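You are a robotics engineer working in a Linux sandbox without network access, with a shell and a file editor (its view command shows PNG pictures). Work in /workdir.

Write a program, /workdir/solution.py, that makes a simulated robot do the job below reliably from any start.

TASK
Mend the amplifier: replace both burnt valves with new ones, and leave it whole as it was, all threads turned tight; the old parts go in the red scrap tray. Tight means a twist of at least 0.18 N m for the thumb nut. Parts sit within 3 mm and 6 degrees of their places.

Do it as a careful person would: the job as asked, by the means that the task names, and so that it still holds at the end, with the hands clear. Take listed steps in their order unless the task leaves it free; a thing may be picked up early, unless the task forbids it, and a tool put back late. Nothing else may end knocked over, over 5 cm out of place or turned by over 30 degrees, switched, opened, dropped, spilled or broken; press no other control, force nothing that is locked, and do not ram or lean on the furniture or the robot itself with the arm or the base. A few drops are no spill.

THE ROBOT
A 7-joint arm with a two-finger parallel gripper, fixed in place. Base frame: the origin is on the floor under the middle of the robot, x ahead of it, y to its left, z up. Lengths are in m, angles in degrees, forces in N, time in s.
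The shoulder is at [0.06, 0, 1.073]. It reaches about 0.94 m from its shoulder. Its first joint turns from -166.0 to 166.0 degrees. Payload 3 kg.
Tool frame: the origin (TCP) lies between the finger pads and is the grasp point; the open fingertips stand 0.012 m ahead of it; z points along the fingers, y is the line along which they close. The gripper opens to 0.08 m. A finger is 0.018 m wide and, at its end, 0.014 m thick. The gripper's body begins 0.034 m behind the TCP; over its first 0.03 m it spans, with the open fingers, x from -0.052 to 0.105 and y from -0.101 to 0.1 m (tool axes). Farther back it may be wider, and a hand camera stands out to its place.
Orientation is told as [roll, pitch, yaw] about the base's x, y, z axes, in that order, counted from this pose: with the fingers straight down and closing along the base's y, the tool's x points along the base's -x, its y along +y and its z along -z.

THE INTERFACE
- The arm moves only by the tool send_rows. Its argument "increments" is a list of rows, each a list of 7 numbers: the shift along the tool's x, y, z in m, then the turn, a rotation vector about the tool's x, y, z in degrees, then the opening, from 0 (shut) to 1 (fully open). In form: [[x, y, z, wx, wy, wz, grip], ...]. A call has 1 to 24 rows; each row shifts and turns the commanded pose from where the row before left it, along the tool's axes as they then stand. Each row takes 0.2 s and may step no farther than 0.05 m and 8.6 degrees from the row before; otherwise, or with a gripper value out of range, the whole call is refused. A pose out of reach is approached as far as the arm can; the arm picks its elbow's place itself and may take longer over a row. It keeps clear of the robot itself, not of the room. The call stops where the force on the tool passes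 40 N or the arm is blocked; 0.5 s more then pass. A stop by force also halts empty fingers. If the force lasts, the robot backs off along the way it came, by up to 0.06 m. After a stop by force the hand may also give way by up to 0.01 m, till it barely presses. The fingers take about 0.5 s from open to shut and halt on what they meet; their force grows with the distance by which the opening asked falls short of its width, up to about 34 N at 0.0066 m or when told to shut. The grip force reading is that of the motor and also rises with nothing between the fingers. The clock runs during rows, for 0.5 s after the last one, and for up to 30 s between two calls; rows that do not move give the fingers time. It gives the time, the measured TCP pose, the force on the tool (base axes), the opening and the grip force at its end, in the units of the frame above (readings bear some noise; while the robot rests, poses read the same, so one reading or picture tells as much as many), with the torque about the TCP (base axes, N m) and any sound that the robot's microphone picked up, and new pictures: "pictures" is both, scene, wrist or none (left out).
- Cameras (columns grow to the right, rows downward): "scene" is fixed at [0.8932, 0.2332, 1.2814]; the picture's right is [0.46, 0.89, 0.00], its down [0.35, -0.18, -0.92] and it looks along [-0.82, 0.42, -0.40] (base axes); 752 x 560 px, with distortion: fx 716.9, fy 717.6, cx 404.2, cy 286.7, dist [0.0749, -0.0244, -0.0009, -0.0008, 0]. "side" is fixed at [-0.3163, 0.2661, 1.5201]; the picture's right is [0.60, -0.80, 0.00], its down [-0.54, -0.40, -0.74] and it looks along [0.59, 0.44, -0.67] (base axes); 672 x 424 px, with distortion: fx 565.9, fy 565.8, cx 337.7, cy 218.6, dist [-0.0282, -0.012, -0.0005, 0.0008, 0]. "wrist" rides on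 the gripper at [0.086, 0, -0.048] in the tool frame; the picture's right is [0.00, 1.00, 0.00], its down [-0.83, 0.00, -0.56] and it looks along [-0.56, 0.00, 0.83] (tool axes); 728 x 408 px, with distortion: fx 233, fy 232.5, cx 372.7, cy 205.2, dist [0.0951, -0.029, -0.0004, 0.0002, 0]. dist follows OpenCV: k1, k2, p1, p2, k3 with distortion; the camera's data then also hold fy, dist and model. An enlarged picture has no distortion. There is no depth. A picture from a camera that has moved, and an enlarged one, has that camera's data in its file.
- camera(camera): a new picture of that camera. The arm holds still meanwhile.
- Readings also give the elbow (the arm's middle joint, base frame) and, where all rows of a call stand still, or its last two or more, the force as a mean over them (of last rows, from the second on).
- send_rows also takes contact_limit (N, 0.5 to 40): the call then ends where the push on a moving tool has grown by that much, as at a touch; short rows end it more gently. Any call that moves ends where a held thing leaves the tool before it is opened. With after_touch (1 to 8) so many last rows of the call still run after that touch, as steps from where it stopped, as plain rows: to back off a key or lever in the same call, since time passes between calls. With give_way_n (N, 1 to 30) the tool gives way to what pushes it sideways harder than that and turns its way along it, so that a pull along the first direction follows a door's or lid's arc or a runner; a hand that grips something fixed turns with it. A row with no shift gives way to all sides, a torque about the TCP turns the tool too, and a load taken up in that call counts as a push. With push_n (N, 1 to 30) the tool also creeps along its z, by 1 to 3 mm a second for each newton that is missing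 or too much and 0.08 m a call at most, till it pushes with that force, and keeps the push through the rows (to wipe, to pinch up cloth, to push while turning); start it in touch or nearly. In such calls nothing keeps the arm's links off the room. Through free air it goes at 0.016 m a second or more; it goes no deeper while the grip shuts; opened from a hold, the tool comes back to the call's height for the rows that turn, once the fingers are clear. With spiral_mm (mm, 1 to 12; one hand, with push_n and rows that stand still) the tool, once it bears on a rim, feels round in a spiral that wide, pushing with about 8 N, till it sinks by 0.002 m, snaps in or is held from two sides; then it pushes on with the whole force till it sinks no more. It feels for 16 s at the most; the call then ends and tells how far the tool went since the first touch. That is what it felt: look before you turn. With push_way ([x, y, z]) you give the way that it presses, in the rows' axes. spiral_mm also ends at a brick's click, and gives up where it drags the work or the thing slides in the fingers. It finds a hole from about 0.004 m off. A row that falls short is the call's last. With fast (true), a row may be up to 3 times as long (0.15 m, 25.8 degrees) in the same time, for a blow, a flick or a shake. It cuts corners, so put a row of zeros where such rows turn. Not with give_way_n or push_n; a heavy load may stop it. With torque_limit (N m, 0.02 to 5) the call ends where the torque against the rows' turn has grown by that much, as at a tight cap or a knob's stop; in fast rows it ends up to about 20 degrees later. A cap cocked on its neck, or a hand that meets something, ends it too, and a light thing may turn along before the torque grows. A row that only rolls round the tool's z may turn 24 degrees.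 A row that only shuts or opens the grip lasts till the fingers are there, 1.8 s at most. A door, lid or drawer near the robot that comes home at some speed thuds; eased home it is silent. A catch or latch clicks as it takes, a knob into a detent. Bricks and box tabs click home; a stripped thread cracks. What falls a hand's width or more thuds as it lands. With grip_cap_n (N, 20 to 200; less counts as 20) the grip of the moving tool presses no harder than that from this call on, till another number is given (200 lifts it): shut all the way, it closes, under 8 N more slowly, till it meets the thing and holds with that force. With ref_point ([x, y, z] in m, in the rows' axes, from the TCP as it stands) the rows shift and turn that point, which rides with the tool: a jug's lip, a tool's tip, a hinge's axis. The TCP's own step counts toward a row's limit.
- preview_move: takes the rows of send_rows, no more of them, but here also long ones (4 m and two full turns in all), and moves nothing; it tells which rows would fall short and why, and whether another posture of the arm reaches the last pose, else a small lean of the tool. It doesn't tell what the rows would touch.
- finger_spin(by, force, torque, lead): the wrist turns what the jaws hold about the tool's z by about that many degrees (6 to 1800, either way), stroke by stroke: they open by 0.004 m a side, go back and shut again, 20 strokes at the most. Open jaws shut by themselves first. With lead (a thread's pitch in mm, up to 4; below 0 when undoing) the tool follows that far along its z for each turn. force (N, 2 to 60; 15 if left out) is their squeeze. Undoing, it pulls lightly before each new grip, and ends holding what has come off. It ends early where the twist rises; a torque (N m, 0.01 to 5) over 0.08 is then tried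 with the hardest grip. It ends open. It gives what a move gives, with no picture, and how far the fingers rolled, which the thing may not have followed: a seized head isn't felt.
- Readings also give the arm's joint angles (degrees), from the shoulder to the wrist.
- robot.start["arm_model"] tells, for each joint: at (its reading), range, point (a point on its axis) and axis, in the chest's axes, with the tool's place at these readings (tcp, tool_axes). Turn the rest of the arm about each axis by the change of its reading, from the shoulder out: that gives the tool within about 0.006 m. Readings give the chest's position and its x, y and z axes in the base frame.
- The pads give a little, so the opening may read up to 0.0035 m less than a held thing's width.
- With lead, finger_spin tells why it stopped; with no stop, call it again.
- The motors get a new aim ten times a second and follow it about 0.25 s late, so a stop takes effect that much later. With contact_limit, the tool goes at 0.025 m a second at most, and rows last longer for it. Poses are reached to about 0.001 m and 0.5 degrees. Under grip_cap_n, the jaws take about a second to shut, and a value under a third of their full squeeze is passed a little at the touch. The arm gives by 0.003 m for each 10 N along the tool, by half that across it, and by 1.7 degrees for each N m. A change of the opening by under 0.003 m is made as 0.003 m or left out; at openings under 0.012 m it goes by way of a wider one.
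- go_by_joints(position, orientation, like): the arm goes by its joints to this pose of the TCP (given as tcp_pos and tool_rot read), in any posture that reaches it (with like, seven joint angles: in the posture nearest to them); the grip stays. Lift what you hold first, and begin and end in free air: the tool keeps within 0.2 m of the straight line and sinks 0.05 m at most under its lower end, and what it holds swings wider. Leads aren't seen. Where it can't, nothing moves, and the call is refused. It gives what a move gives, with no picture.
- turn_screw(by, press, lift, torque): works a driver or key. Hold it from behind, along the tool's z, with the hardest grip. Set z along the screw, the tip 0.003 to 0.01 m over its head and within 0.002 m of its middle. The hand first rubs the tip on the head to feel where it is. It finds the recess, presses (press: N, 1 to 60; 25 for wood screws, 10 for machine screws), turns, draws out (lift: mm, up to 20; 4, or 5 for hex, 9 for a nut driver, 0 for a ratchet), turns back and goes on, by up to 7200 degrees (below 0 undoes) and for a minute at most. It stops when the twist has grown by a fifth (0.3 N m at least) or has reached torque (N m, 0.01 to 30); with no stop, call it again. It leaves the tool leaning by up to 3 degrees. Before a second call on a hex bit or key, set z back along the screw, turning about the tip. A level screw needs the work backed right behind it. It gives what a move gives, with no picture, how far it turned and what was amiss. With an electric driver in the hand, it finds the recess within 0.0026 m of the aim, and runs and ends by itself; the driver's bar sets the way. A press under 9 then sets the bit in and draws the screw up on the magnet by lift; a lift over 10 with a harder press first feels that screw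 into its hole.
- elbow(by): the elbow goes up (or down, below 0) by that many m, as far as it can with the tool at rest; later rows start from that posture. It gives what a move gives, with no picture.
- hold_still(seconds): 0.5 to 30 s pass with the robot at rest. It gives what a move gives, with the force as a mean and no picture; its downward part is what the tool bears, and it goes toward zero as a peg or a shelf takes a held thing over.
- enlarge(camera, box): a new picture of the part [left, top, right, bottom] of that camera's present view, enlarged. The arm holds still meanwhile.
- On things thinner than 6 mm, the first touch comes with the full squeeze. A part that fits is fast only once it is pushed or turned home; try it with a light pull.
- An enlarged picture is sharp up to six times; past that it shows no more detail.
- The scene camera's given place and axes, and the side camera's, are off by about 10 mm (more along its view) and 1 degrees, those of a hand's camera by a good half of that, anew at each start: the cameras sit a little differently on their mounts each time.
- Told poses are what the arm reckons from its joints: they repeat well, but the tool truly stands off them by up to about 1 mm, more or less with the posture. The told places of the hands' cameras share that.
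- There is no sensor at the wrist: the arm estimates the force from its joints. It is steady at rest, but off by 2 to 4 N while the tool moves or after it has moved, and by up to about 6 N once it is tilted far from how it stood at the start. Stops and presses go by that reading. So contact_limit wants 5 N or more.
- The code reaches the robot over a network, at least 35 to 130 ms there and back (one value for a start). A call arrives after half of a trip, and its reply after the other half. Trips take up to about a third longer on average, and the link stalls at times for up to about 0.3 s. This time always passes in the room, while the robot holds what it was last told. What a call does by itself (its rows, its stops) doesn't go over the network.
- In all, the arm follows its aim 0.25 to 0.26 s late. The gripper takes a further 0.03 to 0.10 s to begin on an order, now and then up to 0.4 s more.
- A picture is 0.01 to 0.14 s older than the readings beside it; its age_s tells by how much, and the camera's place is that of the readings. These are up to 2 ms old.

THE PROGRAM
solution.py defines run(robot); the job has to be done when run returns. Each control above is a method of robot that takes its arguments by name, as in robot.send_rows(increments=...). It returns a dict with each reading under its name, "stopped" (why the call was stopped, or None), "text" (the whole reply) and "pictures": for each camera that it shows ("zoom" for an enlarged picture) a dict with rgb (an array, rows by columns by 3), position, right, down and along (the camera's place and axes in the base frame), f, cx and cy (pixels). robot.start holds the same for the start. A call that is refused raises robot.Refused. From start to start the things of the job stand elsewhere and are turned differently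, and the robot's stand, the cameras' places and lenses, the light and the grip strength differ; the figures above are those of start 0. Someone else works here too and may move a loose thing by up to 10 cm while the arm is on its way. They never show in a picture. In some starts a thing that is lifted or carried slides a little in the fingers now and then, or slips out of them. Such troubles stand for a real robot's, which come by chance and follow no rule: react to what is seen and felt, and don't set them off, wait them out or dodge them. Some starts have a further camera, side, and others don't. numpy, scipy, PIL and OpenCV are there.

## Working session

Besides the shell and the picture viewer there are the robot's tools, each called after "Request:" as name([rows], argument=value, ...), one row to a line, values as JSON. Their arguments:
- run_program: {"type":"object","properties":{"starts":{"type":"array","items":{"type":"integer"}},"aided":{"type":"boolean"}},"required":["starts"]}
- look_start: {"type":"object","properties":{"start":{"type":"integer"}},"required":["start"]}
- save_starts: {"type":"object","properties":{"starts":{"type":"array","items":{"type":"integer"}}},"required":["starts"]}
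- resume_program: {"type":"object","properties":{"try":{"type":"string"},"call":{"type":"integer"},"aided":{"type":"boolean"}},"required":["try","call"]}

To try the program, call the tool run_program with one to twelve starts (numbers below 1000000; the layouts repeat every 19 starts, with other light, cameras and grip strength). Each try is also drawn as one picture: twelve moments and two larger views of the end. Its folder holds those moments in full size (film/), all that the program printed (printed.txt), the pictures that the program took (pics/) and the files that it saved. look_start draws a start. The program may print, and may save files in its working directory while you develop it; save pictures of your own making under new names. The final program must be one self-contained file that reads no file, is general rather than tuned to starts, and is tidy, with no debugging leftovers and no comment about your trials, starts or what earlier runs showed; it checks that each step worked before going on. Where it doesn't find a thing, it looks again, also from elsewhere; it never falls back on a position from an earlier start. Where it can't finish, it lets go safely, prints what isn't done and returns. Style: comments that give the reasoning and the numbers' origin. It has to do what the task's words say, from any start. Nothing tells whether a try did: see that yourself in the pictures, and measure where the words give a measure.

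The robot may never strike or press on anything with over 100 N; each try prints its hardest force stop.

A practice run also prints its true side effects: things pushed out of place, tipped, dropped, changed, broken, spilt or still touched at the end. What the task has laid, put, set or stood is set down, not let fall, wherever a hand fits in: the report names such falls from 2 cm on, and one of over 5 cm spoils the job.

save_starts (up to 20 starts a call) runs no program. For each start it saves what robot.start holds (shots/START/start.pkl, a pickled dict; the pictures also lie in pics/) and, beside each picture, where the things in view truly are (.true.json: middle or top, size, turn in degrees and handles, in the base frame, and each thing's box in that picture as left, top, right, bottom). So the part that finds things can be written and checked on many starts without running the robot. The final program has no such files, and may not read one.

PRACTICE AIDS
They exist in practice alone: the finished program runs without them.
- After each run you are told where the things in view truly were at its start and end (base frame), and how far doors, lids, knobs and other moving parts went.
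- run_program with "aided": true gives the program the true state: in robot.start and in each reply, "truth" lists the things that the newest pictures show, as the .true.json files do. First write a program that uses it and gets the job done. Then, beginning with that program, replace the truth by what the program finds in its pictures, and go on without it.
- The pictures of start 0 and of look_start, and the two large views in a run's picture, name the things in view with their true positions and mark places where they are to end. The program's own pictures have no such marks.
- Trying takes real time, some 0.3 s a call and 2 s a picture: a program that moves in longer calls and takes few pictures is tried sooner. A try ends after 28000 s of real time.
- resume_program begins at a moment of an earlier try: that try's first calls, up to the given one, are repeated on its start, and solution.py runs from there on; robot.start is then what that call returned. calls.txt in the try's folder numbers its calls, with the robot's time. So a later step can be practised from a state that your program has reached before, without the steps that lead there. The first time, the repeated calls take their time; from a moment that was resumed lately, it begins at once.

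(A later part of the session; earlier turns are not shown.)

```bash
cd /workdir/dev; sed -n 1640,2060p /tmp/final_solution.py
```

```text
                self.move_amp(pose)
            last = self.scene.poses["amp"]
            views = self.close_views("amp", last)
            # The red arrows give the rough place; the deck's edge alone is easily taken for the panel's lower one.
            starts = [last] + [spot("amp", view, self.ground(last[0]), 0.03)[0][1] for view in views]
            pose, share = most_convincing(self.measure("amp", views, start, rough=False) for start in starts)
            if share > CONVINCING["amp"][1]:
                # A smaller change is within this measurement's error; the first one was finer.
                moved = np.linalg.norm(place(pose, [0.05, 0, 0]) - self.amp(0.05)) > 0.0015
                return self.move_amp(pose) if moved else None
        raise GiveUp("the amplifier was not found again")

    # Loose things

    def measure(self, name, views, pose, rough=True):
        """A resting thing's pose and the share of its outlines that the views confirm.

        A rough pose may be 15 mm and 20 degrees off, any other 3 mm and 3 degrees.
        """
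        outlines, solids = LOOKS[kind(name)][4], self.scene.solids(name, "bench", "clutter")
        if self.held:
            solids += SOLIDS[kind(self.held)](self.held_pose())
        if is_valve(name):
            return self.measure_valve(views, pose, solids, rough)
        if name == "nut" and rough:
            return self.measure_nut(views, pose, solids)
        pose = hunt(views, outlines, pose, [0.005, 0.005, 0, 0, 0, 4], solids) if rough else pose
        yaw_doubt = 0.01 if name == "nut" and abs(pose[1][2, 2]) > 0.9 else 5
        return fit(views, outlines, pose, [0.01, 0.01, 0.0004, 0.05, 0.05, yaw_doubt], [0.003, 0.0015, 0.001], solids)

    def measure_nut(self, views, pose, solids):
        """On the stud it may be at any height; after a fall it may lie on its head or side, or lean."""
        if same_seat(pose, *self.seats("nut")):
            trials = [(pose, [0.001, 0.001, 0.004, 0, 0, 0])]
        else:
            level = footing("nut", pose)
            trials = [(resting("nut", level, R), [0.005, 0.005, 0, 0, 0, 0]) for R in (np.eye(3), rot_y(180))]
            trials += [(resting("nut", level, rot_z(yaw) @ rot_y(tilt)), [0.005, 0.005, 0, 0, 0, 20])
                       for yaw in range(0, 360, 60) for tilt in (NUT_LEAN, 90)]
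        return most_convincing(fit(views, nut_outlines, hunt(views, nut_outlines, pose, spread, solids),
                                   np.maximum(np.divide(spread, 3), [0.002, 0.002, 0.0003, 0.05, 0.05, 0.01]),
                                   [0.002, 0.0015, 0.001], solids) for pose, spread in trials)

    def measure_valve(self, views, pose, solids, rough):
        if standing(pose):
            pose = hunt(views, upright_outlines, pose, [0.003, 0.003, 0, 0, 0, 0], solids) if rough else pose
            return fit(views, upright_outlines, pose, [0.002, 0.002, 0.0003, 0.1, 0.1, 0.01], [0.0015, 0.001], solids)
        if "holder" in self.scene.poses:        # its shaded side and its holes would pass for the black base
            views = [view.without([place(self.scene.poses["holder"], SKINS["holder"])], 0.0005) for view in views]
        reaches = [0.002, 0.0015, 0.001]
        if not rough:
            return fit(views, valve_outlines, pose, [0.001, 0.001, 0.0002, 0.1, 0.1, 1], reaches, solids)
        level, found = footing("new", pose), []
        # On its base and its thinner glass a valve dips by 2 degrees; with its pins on the holder, by 11.
        for dip, doubt in ((2, 0.0), (11, 0.08)):
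            pose = resting("new", level, rot_z(heading(pose[1][:, 2])) @ rot_y(90 + dip))
            pose = hunt(views, valve_outlines, pose, [0.006, 0.006, 0, 0, 0, 10], solids)
            pose, share = fit(views, valve_outlines, pose, [0.002, 0.002, 0.0004, 0.3, 0.3, 3], reaches, solids)
            found.append((pose, share - doubt))
        return most_convincing(found)

    def close_views(self, name, pose):
        if is_valve(name) and not standing(pose):
            pins = heading(-pose[1][:, 2])
            sides = [(pins, 88), (pins - 50, 60), (pins + 50, 60)]
        else:
            sides = [(self.front(), 55 if is_valve(name) else 80), (self.front() + 45, 55)]
        radius = RADIUS[kind(name)]
        return [self.look(middle(name, pose), radius, 0.12 + radius, *side) for side in sides]

    def examine(self, name, pose, views=None):
        """Look closely at a place. If the thing is there, the scene takes its measured pose."""
        self.scene.poses[name] = pose
        pose, share = self.measure(name, views or self.close_views(name, pose), pose)
        del self.scene.poses[name]
        refuted = sum(np.linalg.norm(middle(name, pose) - point) < 0.008 for point in self.misses) > 1
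        if share > CONVINCING[kind(name)][1] and not refuted and not self.sunk(name, pose):
            self.scene.poses[name] = pose
        return name in self.scene.poses

    def sunk(self, name, pose):
        """Whether a loose thing would be inside the amplifier there; its black parts can pass for a valve."""
        if kind(name) not in SKINS or any(same_seat(pose, seat) for seat in self.seats(name)):
            return False
        return nearest(amp_solids(self.scene.poses["amp"])[2:], place(pose, SKINS[kind(name)])).min() < -0.005

    def confirm(self, name):
        """One picture from where the hand is: is the thing still in its place? A loose one's is trimmed."""
        pose = self.scene.poses[name]
        now, share = self.measure(name, [self.picture(middle(name, pose), RADIUS[kind(name)])], pose, rough=False)
        if name == "amp" or self.mounted(name):
            return share > 0.25 and np.linalg.norm(now[0] - pose[0]) < 0.0035
        if share > 0.3:
            self.scene.poses[name] = now
        return share > 0.3

    def ground(self, point, height=0.0):
        return np.append(point[:2], self.scene.bench + height), self.scene.frame[1]

    def wide_view(self, centre, side=0.0):
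        return self.look(self.ground(centre)[0], 0.19, 0.33, self.front() + side, 80)

    def pick_out(self, name, view, centre, half, heights=(0.0,)):
        """Find a thing in a wide view: the likeliest places are looked at closely till one is it."""
        self.scene.poses.pop(name, None)
        solids = self.scene.solids("bench", "clutter")
        spots = [(score, pose) for height in heights
                 for score, pose in spot(kind(name), view, self.ground(centre, height), half, solids, count=3)
                 if (self.on_deck(middle(name, pose)) if height else self.scene.inboard(pose[0]) > 0)]
        for score, pose in sorted(spots, key=lambda pair: -pair[0])[:3]:
            pose = pose[0] + TRAY_FLOOR * UP * self.in_tray(middle(name, pose)), pose[1]
            views = [view] if name in ("tray", "card") else None        # large enough to be measured from afar
            if score > CONVINCING[kind(name)][0] and self.examine(name, pose, views):
                return True
        return False

    def find(self, name, near):
        """Search the seats and the bench round a place, then all over, then once more from another side."""
        self.scene.poses.pop(name, None)
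        seats = self.vacant(self.sockets() + self.holes()) if is_valve(name) else self.seats(name)

        def on_a_seat(low, high):
            return any(self.examine(name, lifted(seat, THREAD * (name == "nut"))) for seat in seats
                       if low <= np.linalg.norm((seat[0] - near)[:2]) < high)

        def on_a_level(centre, side):
            heights = [0.0] if name in ("tray", "holder") else [0.0, DECK]
            return self.pick_out(name, self.wide_view(centre, side), centre, 0.15, heights)

        centres = self.on_bench(0.29, -0.01), self.on_bench(0.0, -0.12), self.on_bench(0.0, 0.08)
        if not (on_a_seat(0.0, 0.03) or on_a_level(near, 0) or on_a_seat(0.03, np.inf)
                or any(on_a_level(centre, 0) for centre in centres)
                or any(on_a_level(centre, 120) for centre in (near, *centres))):
            raise GiveUp(f"{name} was not found")

    def find_again(self, name, last):
        """Look for a thing where it was last, and if it isn't there, round about."""
        if name == "tray" or kind(name) == "old" and self.in_tray(middle(name, last)):
            return self.check_tray([old for old in OLD if old == name or self.scrapped(old)])
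        if name == "amp" or self.mounted(name):
            self.find_amp_again()
        if name in ("amp", "card") or name in self.scene.poses and self.examine(name, self.scene.poses[name]):
            return
        self.find(name, middle(name, last))
        # The bar and the holder look alike either way round; the lesser turn is the likelier one.
        p, R = self.scene.poses[name]
        if name in ("bar", "holder") and R[:, 0] @ last[1][:, 0] < 0:
            self.scene.poses[name] = p, R @ rot_z(180)

    def scrapped(self, name):
        return name in self.scene.poses and self.in_tray(middle(name, self.scene.poses[name]))

    def check_tray(self, names):
        """These old valves should lie in the tray; any that it lacks is searched for."""
        count, poses = self.count_scrap()
        tray = self.scene.poses["tray"]
        poses += [resting("old", place(tray, [0, 0, TRAY_FLOOR]), tray[1] @ LYING)] * 2     # if they lie askew
        for k, name in enumerate(names):
            self.scene.poses[name] = poses[k]
            if count < k + 0.55:
                self.find(name, tray[0])

    def count_scrap(self):
        """Look into the tray. Returns how many valves' worth of its red is covered, and their poses."""
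        for _ in range(3):
            last = self.scene.poses["tray"]
            view = self.look(last[0], RADIUS["tray"], 0.24, self.front(), 88)
            if self.examine("tray", last, [view]):
                floor = lifted(self.scene.poses["tray"], TRAY_FLOOR)
                x, y = np.subtract(TRAY_HALF, TRAY_WALL + 0.002)
                colours = Colours(*view.read_plane(plane(floor, (-x, x), (-y, y), BASE_RADIUS, 0.001)))
                count = np.sum(colours.seen & (colours.red < 0.5)) / 2100       # mm2 of a lying valve
                spots = spot("old", view, floor, TRAY_HALF, count=2)
                return count, [pose for score, pose in spots if score > CONVINCING["old"][0] and self.in_tray(pose[0])]
            self.find("tray", last[0])
        raise GiveUp("the tray does not stay in its place")

    def find_standing(self, names):
        """See whether new valves that are not yet found stand in the holder."""
        views = self.close_views("holder", self.scene.poses["holder"])
        for hole in self.vacant(self.holes()):
            missing = [name for name in names if name not in self.scene.poses]
            if missing:
                self.examine(missing[0], hole, views)
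        return all(name in self.scene.poses for name in names)

    def survey(self):
        overview, tray = self.find_amp()
        wide_card, corner = self.scene.poses["card"], self.amp(0.29, 0.16)
        if not self.pick_out("card", self.wide_view(corner), corner, (0.2, 0.05)):
            self.scene.poses["card"] = wide_card
        right = self.wide_view(self.amp(0.29, -0.01))
        for name, centre, half in (("tray", tray, 0.06), ("holder", self.amp(0.29, 0.03), 0.12)):
            if not self.pick_out(name, right, centre, half):
                self.find(name, centre)
        self.find_standing(NEW)
        front = self.wide_view(self.amp(0.0, -0.12))
        for name in NEW:
            if not (name in self.scene.poses or self.pick_out(name, right, self.amp(0.29, 0.03), 0.13)
                    or self.pick_out(name, front, self.amp(0, -0.12), (0.2, 0.08))):
                self.find(name, self.amp(0.36, 0.08))
        self.scene.edge, clutter = map_bench([overview, right, front], self.scene.frame, self.scene.solids("bench"))
        self.scene.clutter = [clutter]

    def locate_mark(self, name):
        """Go round a standing valve till its mark shows; its pose is then turned to face that way."""
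        pose = self.scene.poses[name]
        unseen, tried = np.ones(360, bool), []
        for _ in range(5):
            # Next comes the side with the most that is still unseen, and that was not tried yet.
            gain = ndimage.uniform_filter1d(unseen.astype(float), 110, mode="wrap")
            azimuths = np.arange(360) + heading(pose[1][:, 0])
            gain -= 0.001 * np.abs(wrap(azimuths - self.front())) + sum(np.abs(wrap(azimuths - a)) < 25 for a in tried)
            tried.append(azimuths[np.argmax(gain)])
            view = self.look(place(pose, [0, 0, 0.014]), 0.035, 0.15, tried[-1], 48)
            now, share = self.measure(name, [view], pose)
            clear = find_mark(view, now, self.scene.solids(name, "bench", "clutter"))
            if share < 0.35:
                raise Mishap(name, "it does not stand where it did")
            unseen &= np.isnan(clear)
            if np.any(clear > 0.2):
                self.scene.poses[name] = now[0], now[1] @ rot_z(np.nanargmax(clear))
                return True
        return False


# ---------------------------------------------------------------------------------------------
# Taking and putting.
# ---------------------------------------------------------------------------------------------

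GRIP = 40.0             # N; above what the jaws have, but under a cap they shut gently
STILL = np.zeros(6)


class Handler(Finder):
    def __init__(self, robot):
        self.grasp = None       # the latest one
        self.doubted = {}       # the last known poses of things that have to be looked at again
        self.vetoed = None      # the thing that a picture from the hover has just failed to show
        self.snapped = False    # whether a snap was heard since the latest grip
        self.refusals = 0       # how often the held thing would not go where it should
        super().__init__(robot)

    def note(self, reply):
        """Every reply is checked for a slip."""
        super().note(reply)
        self.snapped |= "snap" in reply["text"]
        name = self.held
        if name:
            gone = self.opening < 0.005 or "left the tool" in (reply["stopped"] or "")
            if gone or abs(self.opening - self.grasp.width) > 0.006:
                self.doubted[name] = self.held_pose()
                self.held, self.grasp = None if gone else name, self.grasp._replace(width=self.opening)
                raise Mishap(name, "it slipped out of the fingers" if gone else "it turned in the fingers")
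        return reply

    def check_from_hover(self, name):
        """Things get moved. A view may also just be a poor one, so it can't object twice running."""
        if not self.confirm(name) and self.vetoed != name:
            self.vetoed = name
            raise Mishap(name, "it does not seem to be where it was")
        self.vetoed = None

    def fail(self, tool, name, message):
        """Give up this try; the next one will avoid this pose of the tool if it can."""
        self.failed.append(tool)
        self.refusals += 1
        raise Mishap(name, message)

    def grip(self, plan):
        """Go to a thing, look at it once more from just above, and shut the jaws on it."""
        name, grasp = plan.name, plan.grasp
        tool = chain(plan.start, grasp.pose)
        self.grasp, self.asked_opening = grasp, grasp.width + 2 * grasp.gap
        self.travel(tool[0] + HOVER * UP, tool[1])
        before = self.scene.poses[name]
        self.check_from_hover(name)
        p, R = chain(self.scene.poses[name], chain(inverse(before), tool))
        if self.lower(p, R) > 0.0035:
            self.fail(tool, name, "a finger met something on its way down")
        self.set_opening(0.0, grip_cap_n=GRIP)
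        # The pads give, so the opening reads up to 3.5 mm short.
        if not -0.004 < self.opening - grasp.width < 0.003:
            self.misses += (middle(name, before),) * (self.opening < 0.002)
            self.fail(tool, name, "the jaws did not shut to its width")
        self.hold(name)

    def hold(self, name):
        self.held, self.in_hand = name, inverse(self.grasp.pose)
        self.snapped, self.refusals, self.misses = False, 0, ()
        self.scene.poses.pop(name, None)

    def take(self, plan):
        """Grip a thing and lift it. The bar comes off its stud and then straight out over the front."""
        off_stud = plan.name == "bar" and self.mounted("bar")
        self.grip(plan)
        self.lift(STUD_TOP - POST_TOP + 0.006 if off_stud else HOVER)
        if off_stud:
            self.step_out()

    def lift(self, by):
        """Raise the held thing. None weighs 2 N, so with a pull of 12 it is caught and would drag others along."""
        p, before, name = self.p, self.force[2], self.held
        self.rise(by)
        if self.force[2] < min(before, 0.0) - 12:
            self.move(p, step=0.012)
            self.release((p, self.R))
            self.doubted["amp"] = self.scene.poses["amp"]
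            raise Mishap(name, "it is caught")

    def step_out(self):
        """From over the stud to over the bench; between the amplifier's parts the hand can't pick up."""
        self.move(self.p + 0.08 * direction(self.front()), step=0.02)

    def carry(self, goals):
        """Bring the held thing over the best of these goals, and return the tool's pose for it."""
        pairs = [(pose, self.grasp) for pose, _ in goals]
        costs = self.rate(self.held, pairs) + [cost for _, cost in goals] if goals else []
        if not np.isfinite(costs).any():
            raise NoRoom(f"there is no room where {self.held} should go")
        p, R = chain(goals[np.argmin(costs)][0], self.grasp.pose)
        self.travel(p + HOVER * UP, R)
        return p, R

    def open_jaws(self):
        self.set_opening(self.grasp.width + 2 * self.grasp.gap)

    def release(self, tool):
        """Let go of the held thing, which should now rest as that pose of the tool has it."""
        name, self.held = self.held, None
        self.scene.poses[name] = self.doubted[name] = chain(tool, self.in_hand)
        self.open_jaws()
        self.rise()

    def set_down(self, p, R):
        """Lower the held thing till it touches.

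        If that is much too soon, something is in the way. If it is so at other places too, the thing
        has slid in the fingers, and the touch is the bench after all.
        """
        if self.lower(p, R, beyond=0.015) > 0.012 * (1 + self.refusals):
            self.fail((p, R), self.closest(), f"{self.held} met something on its way down")
        self.release((p, R))

    def feel_in(self, p, R, rim, spiral):
        """Lower a part into its place; if it lands on a rim, this high up, feel round for the way in.

        Returns how far above its place it ends.
        """
        if 0.6 * rim < self.lower(p, R, beyond=0.008) < rim + 0.005:
            self.send([STILL] * 3, push_n=8, push_way=(self.R.T @ -UP).tolist(), spiral_mm=spiral)
        return self.p[2] - p[2]

    def push_home(self):
        """Push harder in steps of about 4 N till the socket snaps, then ease off without pulling.

        It snaps at about 22 N, and a few millimetres of pull would pop the valve out again.
        """
        stopped, pushed = None, 0.0
        while not (self.snapped or stopped) and self.force[2] < 32 and pushed < 0.034:
            stopped = self.shift(-0.002 * UP)
            pushed = 0.0 if stopped else pushed + 0.002     # a stop takes the push back by itself
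        self.shift(max(0.0, pushed - 0.002) * UP)

    def back_off(self):
        """After a mishap: open the jaws unless they hold something properly, and get clear."""
        if not self.held and self.asked_opening < self.opening + 0.002:
            self.set_opening(self.opening + 0.01)
        if self.clearances(self.p[None], self.R[None], self.q[None])[0] < 0.02:
            self.rise()

    def let_go_here(self):
        """The last resort: set the held thing down on whatever is under it."""
        self.lower(np.append(self.p[:2], self.scene.bench + FINGERTIP), self.R)
        self.release((self.p, self.R))


# ---------------------------------------------------------------------------------------------
# Where each thing can be held, and where it can be put.
# ---------------------------------------------------------------------------------------------

UPRIGHTING = grasp_at([0, 0, 0.049], 2 * GLASS_RADIUS, 70, 180, 0.005)      # the usual grasp for it


def laid(flat, cost):
    """A valve that came upright is laid with its base down and its dome raised by up to 30 degrees."""
    floor = place(flat, VALVE_SKIN)[:, 2].min()
    turns = [(flat[1] @ rot_y(-raised), raised / 8) for raised in (0, 15, 30)]
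    return [((np.append(flat[0][:2], resting("old", floor * UP, R)[0][2]), R), cost + more) for R, more in turns]


class Porter(Handler):
    holder_home = None      # where the holder stood before it was moved aside

    def holds(self, name):
        """Pairs of grasps and of the poses that the thing may be taken to have."""
        pose = self.scene.poses[name]
        if name == "nut":
            return [(nut_grasps() + nut_end_grasps(), spun(pose, range(0, 360, 15)))]
        if name == "bar":
            return [(bar_grasps(), [(pose, 0)])]
        if name == "holder":
            # At the end of its reach the hand has to lean; the jaws then tip the light block a little.
            tipped = [(chain(pose, (0.018 * (UP - rot_x(a) @ UP), rot_x(a))), abs(a) / 3) for a in (0, -8, 8)]
            return [(holder_grasps(), tipped)]
        if standing(pose):
            return [(top_grasps(range(-40, 41, 10)), spun(pose, range(0, 360, 15)))]
        # A lying valve is round, so the jaws may close a little off the level.
        return [(side_grasps(), spun(pose, range(-24, 25, 6), 0.1)),
                (end_grasps(), spun(pose, range(-48, 49, 8), 0.02))]

    def plan_move(self, name, goals):
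        return cheapest([self.plan(name, grasps, starts, goals) for grasps, starts in self.holds(name)])

    def parking(self, name, avoid=None):
        """Places on the bare bench at which the hand has room; avoid are points to keep clear of."""
        yaws = self.front() + np.arange(0, 360, 30)
        if is_valve(name):
            # With its dome toward the robot, a valve is taken by a hand that leans away from it.
            turns = [(rot_z(yaw) @ rot_y(92), abs(wrap(yaw - self.front())) / 90) for yaw in yaws]
            places = self.free_places(name, turns, 0.012, self.on_bench(0.10, -0.13), 96, avoid)
```

```bash
cd /workdir/dev; sed -n 2060,2560p /tmp/final_solution.py
```

```text
            places = self.free_places(name, turns, 0.012, self.on_bench(0.10, -0.13), 96, avoid)
            later = self.rate(name, [(pose, UPRIGHTING) for pose, _ in places]) if places else []
            return [pair for (pose, cost), more in zip(places, later) if np.isfinite(more)
                    for pair in laid(pose, cost + more)]
        if name == "holder":
            p, R = self.holder_home or self.scene.poses[name]
            turns = [(R @ rot_z(yaw), abs(yaw) / 30) for yaw in (0, -15, 15, 90)]
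            places = [(pose, cost + self.uprighting_cost(pose))
                      for pose, cost in self.free_places(name, turns, 0.006, p, 80, avoid)]
            return [(pose, cost) for pose, cost in places if np.isfinite(cost)]
        if name == "bar":
            turns = [(rot_z(yaw), 0) for yaw in yaws]
            return self.free_places(name, turns, 0.012, self.on_bench(-0.14, -0.14), 60, avoid)
        # A hand that low turns the nut by 70 degrees at most, so righting it may take two moves. By its
        # centre of gravity it falls upright from 36 degrees, and onto its side from 115. Its top then
        # had best face the robot.
        turns = [(rot_z(yaw) @ rot_y(tilt), cost + (tilt > 30) * abs(wrap(yaw - self.front())) / 45) for yaw in yaws
                 for tilt, cost in ((0, 0), (15, 3), (28, 6), (NUT_LEAN, 20), (90, 30), (110, 33), (180, 60))]
        return self.free_places(name, turns, 0.02, self.on_bench(-0.05, -0.115), 252, avoid)

    def uprighting_cost(self, holder):
        holes = [pose for x in HOLE_X for pose, _ in spun(lifted(holder, HOLDER_HEIGHT, x), range(0, 360, 30))]
        return self.rate("holder", [(hole, UPRIGHTING) for hole in holes]).min()

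    def tray_places(self, name):
        tray, places = self.scene.poses["tray"], []
        solids = self.scene.solids(name, "bench")
        for x, y in ((-0.04, 0), (0.04, 0), (0, -0.025), (0, 0.025), (-0.02, -0.02), (0.02, 0.02), (0, 0)):
            for yaw in range(0, 360, 45):
                flat = resting("old", place(tray, [x, y, TRAY_FLOOR]), tray[1] @ rot_z(yaw) @ LYING)
                room = nearest(solids, place(flat, VALVE_SKIN) + 0.012 * UP).min()
                places += laid(flat, 2 * (x == y == 0) - 50 * room) if room > 0.005 else []
        return places

    def hole_places(self):
        return [pair for hole in self.vacant(self.holes()) for pair in spun(hole, range(0, 360, 15))]

    def plan_stowing(self, name):
        goals = self.tray_places(name) if name in OLD else self.hole_places() if name in NEW else self.parking(name)
        return self.plan_move(name, goals)

    def stow(self, plan):
        self.take(plan)
        self.put_away()

    def put_away(self):
        """Get the held thing out of the hand: into the tray or the holder if it belongs there."""
        with contextlib.suppress(NoRoom):
            if self.held in OLD and self.refusals < 3:
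                tool = self.carry(self.tray_places(self.held))
                self.check_from_hover("tray")
                return self.set_down(*tool)
            if self.held in NEW and self.refusals < 3:
                return self.stand_in_holder(self.hole_places())
        with contextlib.suppress(NoRoom):
            if self.refusals < 5:
                return self.set_down(*self.carry(self.parking(self.held)))
        self.let_go_here()

    def stand_in_holder(self, goals):
        """The leaning hand hides the holder from its camera, so the touch has to tell that it is in."""
        tool = self.carry(goals)
        if abs(self.feel_in(*tool, SPIGOT_LENGTH, 8)) > 0.006:
            self.fail(tool, "holder", f"{self.held} does not go into it")
        self.release(tool)
        self.doubted["holder"] = self.scene.poses["holder"]     # feeling round may have dragged it

    def move_to(self, plan):
        if plan.name == "holder" and self.holder_home is None:
            self.holder_home = self.scene.poses["holder"]
        self.take(plan)
        self.set_down(*self.carry([(plan.goal, 0)]))

    def make_room(self, planner):
        """Move a loose thing away that keeps the planner from finding a plan. Tells whether it could."""
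        loose = [name for name in ("bar", "nut", *NEW) if not self.mounted(name)]
        loose += ["holder"] if len(self.vacant(self.holes())) == 2 else []
        for names in [[name] for name in loose] + [loose]:
            self.scene.ignored = names
            wanted = planner()
            self.scene.ignored = []
            names = [name for name in names if wanted and name != wanted.name]
            if names:
                hand = np.vstack([HAND_BODY, *finger_points(wanted.grasp.width + 2 * wanted.grasp.gap)])
                hand = np.vstack([place(wanted.grasp.pose, hand), SKINS[kind(wanted.name)]])
                hand = np.vstack([place(wanted.start, hand), place(wanted.goal, hand)])
                name = min(names, key=lambda name: nearest(SOLIDS[kind(name)](self.scene.poses[name]), hand).min())
                plan = self.plan_move(name, self.parking(name, avoid=hand))
                if plan:
                    self.move_to(plan)
                    return True
        return False

    def slides(self, name):
        """The poses nearby that a thing can be slid to, on its level and without meeting anything."""
        pose = self.scene.poses[name]
        centre = middle(name, pose)
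        solids = self.scene.solids(name, "bench") + [lambda points: self.scene.inboard(points) - 0.03]
        ends = []
        for length, yaw, angle in itertools.product((0.02, 0.04, 0.065, 0.11), self.front() + np.arange(0, 360, 30),
                                                    range(-60, 61, 30) if name == "bar" else [0]):
            way = [chain((centre + k * length * direction(yaw), rot_z(k * angle)), (pose[0] - centre, pose[1]))
                   for k in np.linspace(0, 1, 9)]
            room = nearest(solids, np.array([place(step, SKINS[kind(name)]) for step in way]) + 0.003 * UP).min(1)
            under = middle(name, way[-1]) + ring(0.015, 0.0, count=4)
            level = all(self.on_deck(point) == self.on_deck(centre) for point in under)
            if level and room.min() > min(room[0], 0.002) - 0.001:
                ends.append(way[-1])
        return ends

    def plan_dragging(self, name):
        """Fingertips on top of a thing, and a slide after which more of its steep grasps have room."""
        pose = self.scene.poses[name]
        floor = footing(name, pose)[2]
        tools = [(chain(start, grasp.pose), grasp)
                 for grasps, starts in self.holds(name) for start, _ in starts for grasp in grasps]
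        steep = [grasp._replace(pose=chain(inverse(pose), tool)) for tool, grasp in tools if tool[1][2, 2] < -0.8
                 and place(tool, finger_points(grasp.width + 2 * grasp.gap))[..., 2].min() > floor]
        steep, ends = steep[::len(steep) // 40 + 1], [pose] + self.slides(name)
        costs = self.rate(name, list(itertools.product(ends, steep))).clip(0, 20).reshape(len(ends), -1).mean(1)
        # Where it takes more than one slide, room at the height of the hand's body shows the way.
        above = np.array([middle(name, end) + 0.05 * UP for end in ends])
        costs -= 150 * nearest(self.scene.solids(name, "bench"), above).clip(0, 0.05)
        goals = [(ends[k], costs[k]) for k in np.argsort(costs)[:12] if costs[k] < costs[0] - 1]
        top = place(pose, SKINS[kind(name)])
        top = top[top[:, 2] > top[:, 2].max() - 0.006]
        touches = [touch._replace(pose=chain(inverse(pose), touch.pose), cost=touch.cost + 50 * np.linalg.norm(offset))
                   for offset in 0.7 * (top - top.mean(0))[::max(1, len(top) // 8)]
                   for touch in fingertip_touches(top.mean(0) + offset)]
        return self.plan(name, touches, [(pose, 0)], goals)

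    def drag_out(self, name):
        """Where the jaws can't get round a thing, the pads' rubber draws it over the wood. Tells whether it could."""
        plan = self.plan_dragging(name)
        if plan:
            (p, R), goal = chain(plan.start, plan.grasp.pose), chain(plan.goal, plan.grasp.pose)
            self.asked_opening = 0.0
            self.travel(p + HOVER * UP, R)
            self.failed.append((p, R))      # should the thing not follow, the next try touches it elsewhere
            self.doubted[name] = plan.start
            if self.lower(p, R, beyond=0.008) < 0.012:
                self.doubted[name] = self.scene.poses[name] = plan.goal
                self.move([*goal[0][:2], self.p[2]], goal[1], 0.004, push_n=TOUCH, push_way=(R.T @ -UP).tolist())
            self.rise()
        return bool(plan)


# ---------------------------------------------------------------------------------------------
# The job. Each step is chosen from how things stand, so it goes on from any mishap.
# ---------------------------------------------------------------------------------------------

PITCH = 0.8             # mm, of the M5 stud
TIGHT = 0.30            # N m; well over the 0.18 asked for


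def plugging_grasps():
    """From all sides of the mark; best with the hand camera, along the tool's x, over mark and arrow."""
    return [grasp._replace(pose=chain((np.zeros(3), rot_z(yaw)), grasp.pose),
                           cost=grasp.cost + angle_between(grasp.pose[1][:, 2], -UP) / 10
                           + 2 * ramp(abs(wrap(yaw - 180)), 45, 75))
            for grasp in top_grasps(range(-40, 41, 10))[::2] for yaw in range(0, 360, 15)]


class Job(Porter):
    def __init__(self, robot):
        self.plugged = set()    # new valves that have snapped in
        self.cleared = set()    # new valves that were laid out in the open
        self.marked = set()     # standing ones whose pose tells where the mark is
        self.tight = False
        super().__init__(robot)

    def note(self, reply):
        """A pop is a valve leaving its socket. It can't be seen which one, so both are plugged in anew."""
        if "pop" in reply["text"]:
            self.plugged.clear()
        return super().note(reply)

    def take(self, plan):
        for names in (self.plugged, self.cleared, self.marked):
            names.discard(plan.name)
        pulling, others = is_valve(plan.name) and self.mounted(plan.name), set(self.plugged)
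        super().take(plan)
        if pulling:             # then the pop was its own
            self.plugged = others

    # The nut

    def spin(self, **arguments):
        """The jaws open between the strokes, so the nut does not count as held meanwhile."""
        self.held = None
        reply = self.note(self.robot.finger_spin(force=20, **arguments))
        self.scene.poses["nut"] = lifted(*self.seats("nut"), np.clip(self.nut_height(), 0, THREAD))
        return reply["stopped"] or ""

    def reseat(self, p):
        """The hand creeps up or down the nut by up to 0.5 mm a stroke, so it is put back between calls."""
        self.open_jaws()
        self.move(p, down(self.here()[6]))

    def nut_height(self):
        return self.held_pose()[0][2] - self.amp(z=NUT_SEAT)[2]

    def plan_nut(self):
        """Straight down on the nut and on the stud, for the wrist has to turn it."""
        starts, goals = (spun(pose, range(0, 360, 15)) for pose in (self.scene.poses["nut"], *self.seats("nut")))
        return self.plan("nut", nut_grasps()[:1], starts, starts if self.mounted("nut") else goals)

    def nut_is_free(self):
        """On its thread it resists a pull of 3.5 mm with 12 N, about half of what would tip the amplifier."""
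        self.set_opening(0.0)
        z = self.p[2]
        self.shift(0.0035 * UP)
        risen = self.p[2] - z
        self.shift(-0.0035 * UP)
        return risen > 0.0025

    def take_nut_off(self, plan):
        self.grip(plan)
        p, turned, self.tight = self.p, 0.0, False
        while "come off" not in self.spin(by=-1800, torque=1.0, lead=-PITCH):
            turned += max(360, abs(self.reply["fingers rolled"])) / 360 * PITCH / 1000
            self.reseat(p + min(turned, THREAD) * UP)
            # The strokes' own light pulls miss a nut that is off but binds a little.
            if turned > 0.75 * THREAD and self.nut_is_free():
                break
            if turned > 2 * THREAD:
                raise Mishap("nut", "it has not come off")
        self.hold("nut")
        self.set_opening(0.0)
        self.lift(STUD_TOP - NUT_SEAT + 0.009 - self.nut_height())
        self.step_out()
        self.put_away()

    def put_nut_on(self, plan):
        self.take(plan)
        p, R = self.carry(spun(*self.seats("nut"), range(0, 360, 15)))
        self.check_from_hover("bar")
        if abs(self.feel_in(p + THREAD * UP, R, STUD_TOP - NUT_SEAT - THREAD, 4)) > 0.004:
            self.fail((p, R), "bar", "the nut does not go onto the stud")
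        tight = self.screw_down(np.append(self.p[:2], p[2] + 0.005))
        self.rise()
        self.scene.poses["nut"], = self.seats("nut")
        top = self.amp(z=NUT_SEAT + NUT_HEIGHT)
        felt = self.feel_top(top, 0.009) if tight else None
        if felt is None or abs(felt - top[2]) > 0.002:
            raise Mishap("nut", "it has not come down tight on the bar")
        self.tight = True

    def screw_down(self, p):
        """It takes six turns, made in short calls. Tells whether the nut got tight.

        Fingertips that reach the bar turn it and lever the valves out. At p they are 8 mm over it,
        and still on 7 mm of the nut's head when that is down.
        """
        for angle in [360] + [720] * 6:
            stopped = self.spin(by=angle, torque=TIGHT, lead=PITCH)
            self.reseat(p)
            if stopped and "twist" not in stopped:
                break
            if stopped and self.prove_tight():
                return True
        return False

    def prove_tight(self):
        """Turn the nut on with the full grip and read the twist, which has 0.06 N m of noise."""
        idle = np.mean([self.note(self.robot.hold_still(seconds=0.5))["torque"][2] for _ in range(3)])
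        self.set_opening(0.0)
        twists = [0.0]
        while len(twists) < 14 and min(twists[-2:]) < TIGHT:
            self.send([[0, 0, 0, 0, 0, 3.0]])
            twists.append(self.reply["torque"][2] - idle)
        self.open_jaws()
        return min(twists[-2:]) >= TIGHT

    # The bar

    def bar_goals(self):
        """The way round that it was is preferred, though its ends look alike."""
        return spun(*self.seats("bar"), (0, 180), 0.1)

    def plan_bar(self):
        return self.plan("bar", bar_grasps()[:2], [(self.scene.poses["bar"], 0)], self.bar_goals())

    def put_bar_on(self, plan):
        self.take(plan)
        tool = self.carry(self.bar_goals())
        self.check_from_hover("amp")
        if abs(self.feel_in(*tool, STUD_TOP - POST_TOP, 4)) > 0.004:
            self.fail(tool, "amp", "the bar does not go down onto its post")
        self.release(tool)

    def handy(self, name):
        """Whether the bar or the nut stands on the bench so that it can be taken and put on."""
        p, R = self.scene.poses[name]
        planner = self.plan_nut if name == "nut" else self.plan_bar
        return R[2, 2] > 0.995 and p[2] < self.scene.bench + 0.002 and bool(planner())

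    # The new valves

    def plan_uprighting(self, names):
        """A lying valve goes into the holder; if the hand is cramped there, first out into the open."""
        upright = cheapest([self.plan_stowing(name) for name in names])
        if upright and upright.cost < 6:
            return upright
        clearing = cheapest([self.plan_move(name, self.parking(name)) for name in names if name not in self.cleared])
        return upright if upright and (clearing is None or upright.cost < clearing.cost + 4) else clearing

    def upright(self, plan):
        if standing(plan.goal):
            return self.stow(plan)
        self.move_to(plan)
        self.cleared.add(plan.name)

    def seek_mark(self, name):
        """If the mark faces a side from which nothing can be seen, a third of a turn brings it round."""
        if self.locate_mark(name):
            return self.marked.add(name)
        plan = self.plan_move(name, spun(self.scene.poses[name], (-120, 120)))
        if plan is None:
            raise GiveUp("the white mark was not found")
        self.stand_anew(plan)

    def stand_anew(self, plan):
        self.take(plan)
        self.stand_in_holder([(plan.goal, 0)])

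    def socket_goals(self, name):
        return [(socket, 0) for socket in self.vacant(self.sockets(), but=name)]

    def plan_plugging(self, name):
        return self.plan(name, plugging_grasps(), [(self.scene.poses[name], 0)], self.socket_goals(name))

    def plan_turning(self, name):
        """The hand that suits the socket may not suit the valve as it stands; it then stands it anew."""
        grasps = plugging_grasps()
        costs = np.min([self.rate(name, [(socket, grasp) for grasp in grasps])
                        for socket, _ in self.socket_goals(name)], 0)
        costs += [grasp.cost for grasp in grasps]
        best = np.argsort(costs)[:30]
        goals = [(pose, np.min(costs[best] + self.rate(name, [(pose, grasps[k]) for k in best])))
                 for hole in self.vacant(self.holes(), but=name) for pose, _ in spun(hole, range(0, 360, 30))]
        return self.plan_move(name, [(pose, 2 * cost) for pose, cost in goals if np.isfinite(cost)])

    def plug_in(self, plan):
        name = plan.name
        self.take(plan)
        tool = self.carry(self.socket_goals(name))
        self.check_from_hover("amp")
        if self.feel_in(*tool, SPIGOT_LENGTH, 4) < 0.010:
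            self.push_home()
        if not self.snapped:
            self.fail(tool, "amp", f"{name} does not snap into its socket")
        self.plugged.add(name)
        self.release(tool)
        del self.doubted[name]

    # What comes next

    def plan_holder_back(self):
        p, R = self.holder_home
        solids = self.scene.solids("holder", "bench")
        goals = [((p + [x, y, 0], R), 100 * np.hypot(x, y)) for x in (0, -0.012, 0.012) for y in (0, -0.012, 0.012)]
        goals = [(pose, cost) for pose, cost in goals if nearest(solids, place(pose, SKINS["holder"])).min() > 0.003]
        return self.plan_move("holder", goals)

    def holder_away(self):
        """Whether it was moved aside and is not yet back, to within half of what would be out of place."""
        if self.holder_home is None or "holder" not in self.scene.poses:
            return self.holder_home is not None
        shift, turned = chain(inverse(self.holder_home), self.scene.poses["holder"])
        return bool(np.linalg.norm(shift) > 0.025 or abs(heading(turned[:, 0])) > 15)

    def strays(self):
        """The parts that have come off the amplifier, but do not lie as they should."""
        return [name for name in ("nut", "bar", *OLD)
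                if not (self.mounted(name) or (self.scrapped(name) if name in OLD else self.handy(name)))]

    def steps(self):
        """What could be done next, the most pressing first, as pairs of a planner and a doer of its plan."""
        def stowing(names):
            return [(functools.partial(self.plan_stowing, name), self.stow) for name in names]

        poses = self.scene.poses
        loose = [name for name in ("nut", "bar", *OLD, *NEW) if not self.mounted(name)]
        litter = [name for name in loose if self.on_deck(middle(name, poses[name]))]
        fresh = [name for name in NEW if name not in self.plugged]
        lying = [name for name in fresh if not standing(poses[name])]
        steps = stowing(self.strays())
        if set(litter) & set(NEW):
            steps.append((lambda: self.plan_uprighting(set(litter) & set(NEW)), self.upright))
        # Taking apart. A mounted part also comes off again if something lies under it.
        if "nut" not in loose:
            steps += [(self.plan_nut, self.take_nut_off)] if fresh or not self.tight else []
        elif fresh or litter:
            valves = [name for name in OLD if name not in loose] + (sorted(self.plugged) if litter else [])
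            steps += stowing(valves if "bar" in loose else ["bar"])
        if steps:
            return steps
        # Putting together
        for name in fresh:
            if name in self.marked:
                return [(lambda: self.plan_plugging(name), self.plug_in),
                        (lambda: self.plan_turning(name), self.stand_anew)]
            if name not in lying:
                return [(lambda: name, self.seek_mark)]
        if lying:
            steps = [(lambda: self.plan_uprighting(lying), self.upright)]
            if self.cleared:    # one lies in the open, so it is at the holder that the hand lacks room
                steps.append((lambda: self.plan_move("holder", self.parking("holder")), self.move_to))
            return steps
        if "bar" in loose:
            return [(self.plan_bar, self.put_bar_on)]
        if "nut" in loose:
            return [(self.plan_nut, self.put_nut_on)]
        return [(self.plan_holder_back, self.move_to)] if self.holder_away() else []

    def advance(self, steps):
        """Do the first step that there is room for, if need be with less to spare; else make room.

        A finger that grazes something only stops the hand, but after two failed tries, making room
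        comes before that risk.
        """
        def do_step():
            for planner, doer in steps:
                if plan := planner():
                    doer(plan)
                    return True
            return False

        def make_room():
            stuck = self.strays() or [name for name in NEW if self.caution < 1 and not standing(self.scene.poses[name])]
            return any(self.make_room(planner) for planner, _ in steps) or any(map(self.drag_out, stuck))

        second, third = (0.3, do_step), (1.0, make_room)
        for self.caution, action in ((1.0, do_step), *((second, third) if len(self.failed) < 2 else (third, second)),
                                     (0.3, make_room)):
            if action():
                return
        raise GiveUp("the hand has no room for the next step")

    def look_again(self):
        """The things that others rest on or are found by come first."""
        for name in sorted(self.doubted, key=lambda name: name not in ("amp", "holder", "tray")):
            if name != self.held:
                self.find_again(name, self.doubted[name])
                del self.doubted[name]
                self.marked.discard(name)
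                if not self.mounted(name):
                    self.plugged.discard(name)

    def mend(self):
        self.survey()
        # The job takes 10 to 14 steps; the rest is for mending mishaps.
        for _ in range(50):
            try:
                self.caution = 1.0
                self.look_again()
                if self.held:
                    self.put_away()
                elif steps := self.steps():
                    self.advance(steps)
                else:
                    self.check_tray(OLD)
                    if not self.steps():
                        return
            except (Mishap, NoRoom) as trouble:
                print(trouble)
                if isinstance(trouble, Mishap) and trouble.name in self.scene.poses:
                    self.doubted[trouble.name] = self.scene.poses[trouble.name]
                with contextlib.suppress(Mishap):
                    self.back_off()
        raise GiveUp("too many steps went wrong")

    def left_undone(self):
        if "amp" not in self.scene.poses:
            return ["the whole job"]
        wants = [(self.scrapped(name), f"{name} is not in the tray") for name in OLD]
        wants += [(name in self.plugged, f"{name} is not plugged in") for name in NEW]
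        wants += [(self.mounted("bar"), "the bar is not on"), (self.tight, "the nut is not back on tight"),
                  (not self.holder_away(), "the holder is not back in its place")]
        return [lack for done, lack in wants if not done]


def run(robot):
    job = Job(robot)
    try:
        job.mend()
        print("The amplifier is mended.")
    except (GiveUp, NoRoom, Mishap, robot.Refused) as trouble:
        print(f"Giving up: {trouble}.")
        with contextlib.suppress(GiveUp, NoRoom, Mishap, robot.Refused):
            if job.held:
                job.put_away()
        with contextlib.suppress(Mishap, robot.Refused):
            job.let_go_here() if job.held else job.back_off()
        print("Not done: " + "; ".join(job.left_undone()))
```

```bash
cd /workdir/dev; ./lg 038_start300 | grep -n -i -B6 -A25 "does not seem" | cut -c1-220 | head -90; grep -i -n "twist\|spin" ../runs/038_start300/printed.txt | tail -20 | cut -c1-260
```

```text
114-#260 send_r 23r contact=6.0 t665 [0.1726,0.7249,0.8835] [0,0,135] F [1,1,2] Tz -0.1 o 0.0308 38 q [72,46,12,79,-10,56,-49] stopped in row 23: TOUCH
115-@260 lower [0.6075,0.1813,-0.5948]
116-@266 amp again 0.9833 [-0.2949,0.1584,0.0792] [0.003,0.0059,-0.0189]
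117-@270 examine bar 0.9748 [0.0167,0.1806,137.8488] -0.1651
118-@270 PLAN nut 0.3686 [0.0,0.0,14.8] [0.0,0.0,-1.0] 26.0 goal [0.0,0.0,146.0]
119-@272 confirm nut 0.289 [-0.8638,1.1691,-0.0022] 0.0
120:@272 MISHAP nut: it does not seem to be where it was
121-@277 examine nut 0.1518 [-60.7657,-122.3699,12.8782] 81.5747
122-@279 spot nut 1.0 [-101.3452,-124.8344,8.0]
123-@283 examine nut 0.9796 [-101.5499,-121.9147,7.9637] 44.9222
124-@283 PLAN nut 1.92 [0.0,0.0,14.8] [0.0,0.0,-1.0] 26.0 goal [0.0,0.0,146.0]
125-@285 confirm nut 0.9894 [-0.0701,0.2745,-0.1333] 0.0
126-@286 lower [0.5712,0.6211,-0.8252]
127-@291 confirm bar 0.9681 [-0.1608,-0.3103,0.0479] 0.0176
128-#292 send_r 21r contact=6.0 t709 [0.172,0.7253,0.8981] [0,0,135] F [0,2,3] Tz -0.03 o 0.025 38 q [71,45,14,79,-12,58,-48] stopped in row 20: TOUCH
129-@292 lower [0.0075,0.5813,-0.9948]
130-#293 finger force=20 by=360 torque=0.3 lead=0.8 t737 [0.1726,0.7247,0.8962] [0,0,135] F [0,2,2] Tz -0.29 o 0.0402 0 q [65,46,22,79,-18,58,-44]  fingers rolled: 360.0 strokes: 4
131-@293 spin 3.1054
132-#296 finger force=20 by=720 torque=0.3 lead=0.8 t788 [0.172,0.7252,0.8959] [-1,0,134] F [-1,2,0] Tz 0.07 o 0.0398 0 q [61,48,28,79,-24,59,-41]  fingers rolled: 720.0 strokes: 6
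133-@296 spin 2.8062
134-#299 finger force=20 by=720 torque=0.3 lead=0.8 t839 [0.1723,0.7248,0.8958] [0,0,134] F [0,2,0] Tz -0.12 o 0.0378 0 q [60,48,30,78,-25,60,-40]  fingers rolled: 720.0 strokes: 6
135-@299 spin 2.7053
136-#302 finger force=20 by=720 torque=0.3 lead=0.8 t878 [0.1727,0.7245,0.8963] [0,0,135] F [1,2,0] Tz -0.1 o 0.0371 0 q [60,48,30,78,-25,60,-41] the twist at the wrist rose to the torque asked for fingers rolled: 408.0 
137-@302 spin 3.2053
138-@311 twists -0.01 [0.0,0.22,0.46,0.62]
139-#315 send_r 13r contact=6.0 t892 [0.1726,0.7244,0.9055] [0,0,81] F [1,2,2] Tz 0.01 o 0.0 29 q [66,45,21,78,-18,60,9] stopped in row 9: TOUCH
140-@315 lower [0.6075,-0.3187,14.2052]
141-#317 send_r 9r contact=6.0 t894 [0.1716,0.7254,0.9056] [0,0,81] F [0,1,1] Tz 0.09 o 0.0 29 q [66,45,21,79,-17,59,9] stopped in row 6: TOUCH
142-@317 lower [-0.3925,0.6813,14.3052]
143-@318 top 0.3052
144-@318 PLAN holder 0.0587 [0.0,0.0,19.0] [0.0,0.0,-1.0] 56.0 goal [237.0372,22.4759,8.3057]
145-@320 confirm holder 0.9585 [0.5424,-0.2338,0.0984] -0.013
```

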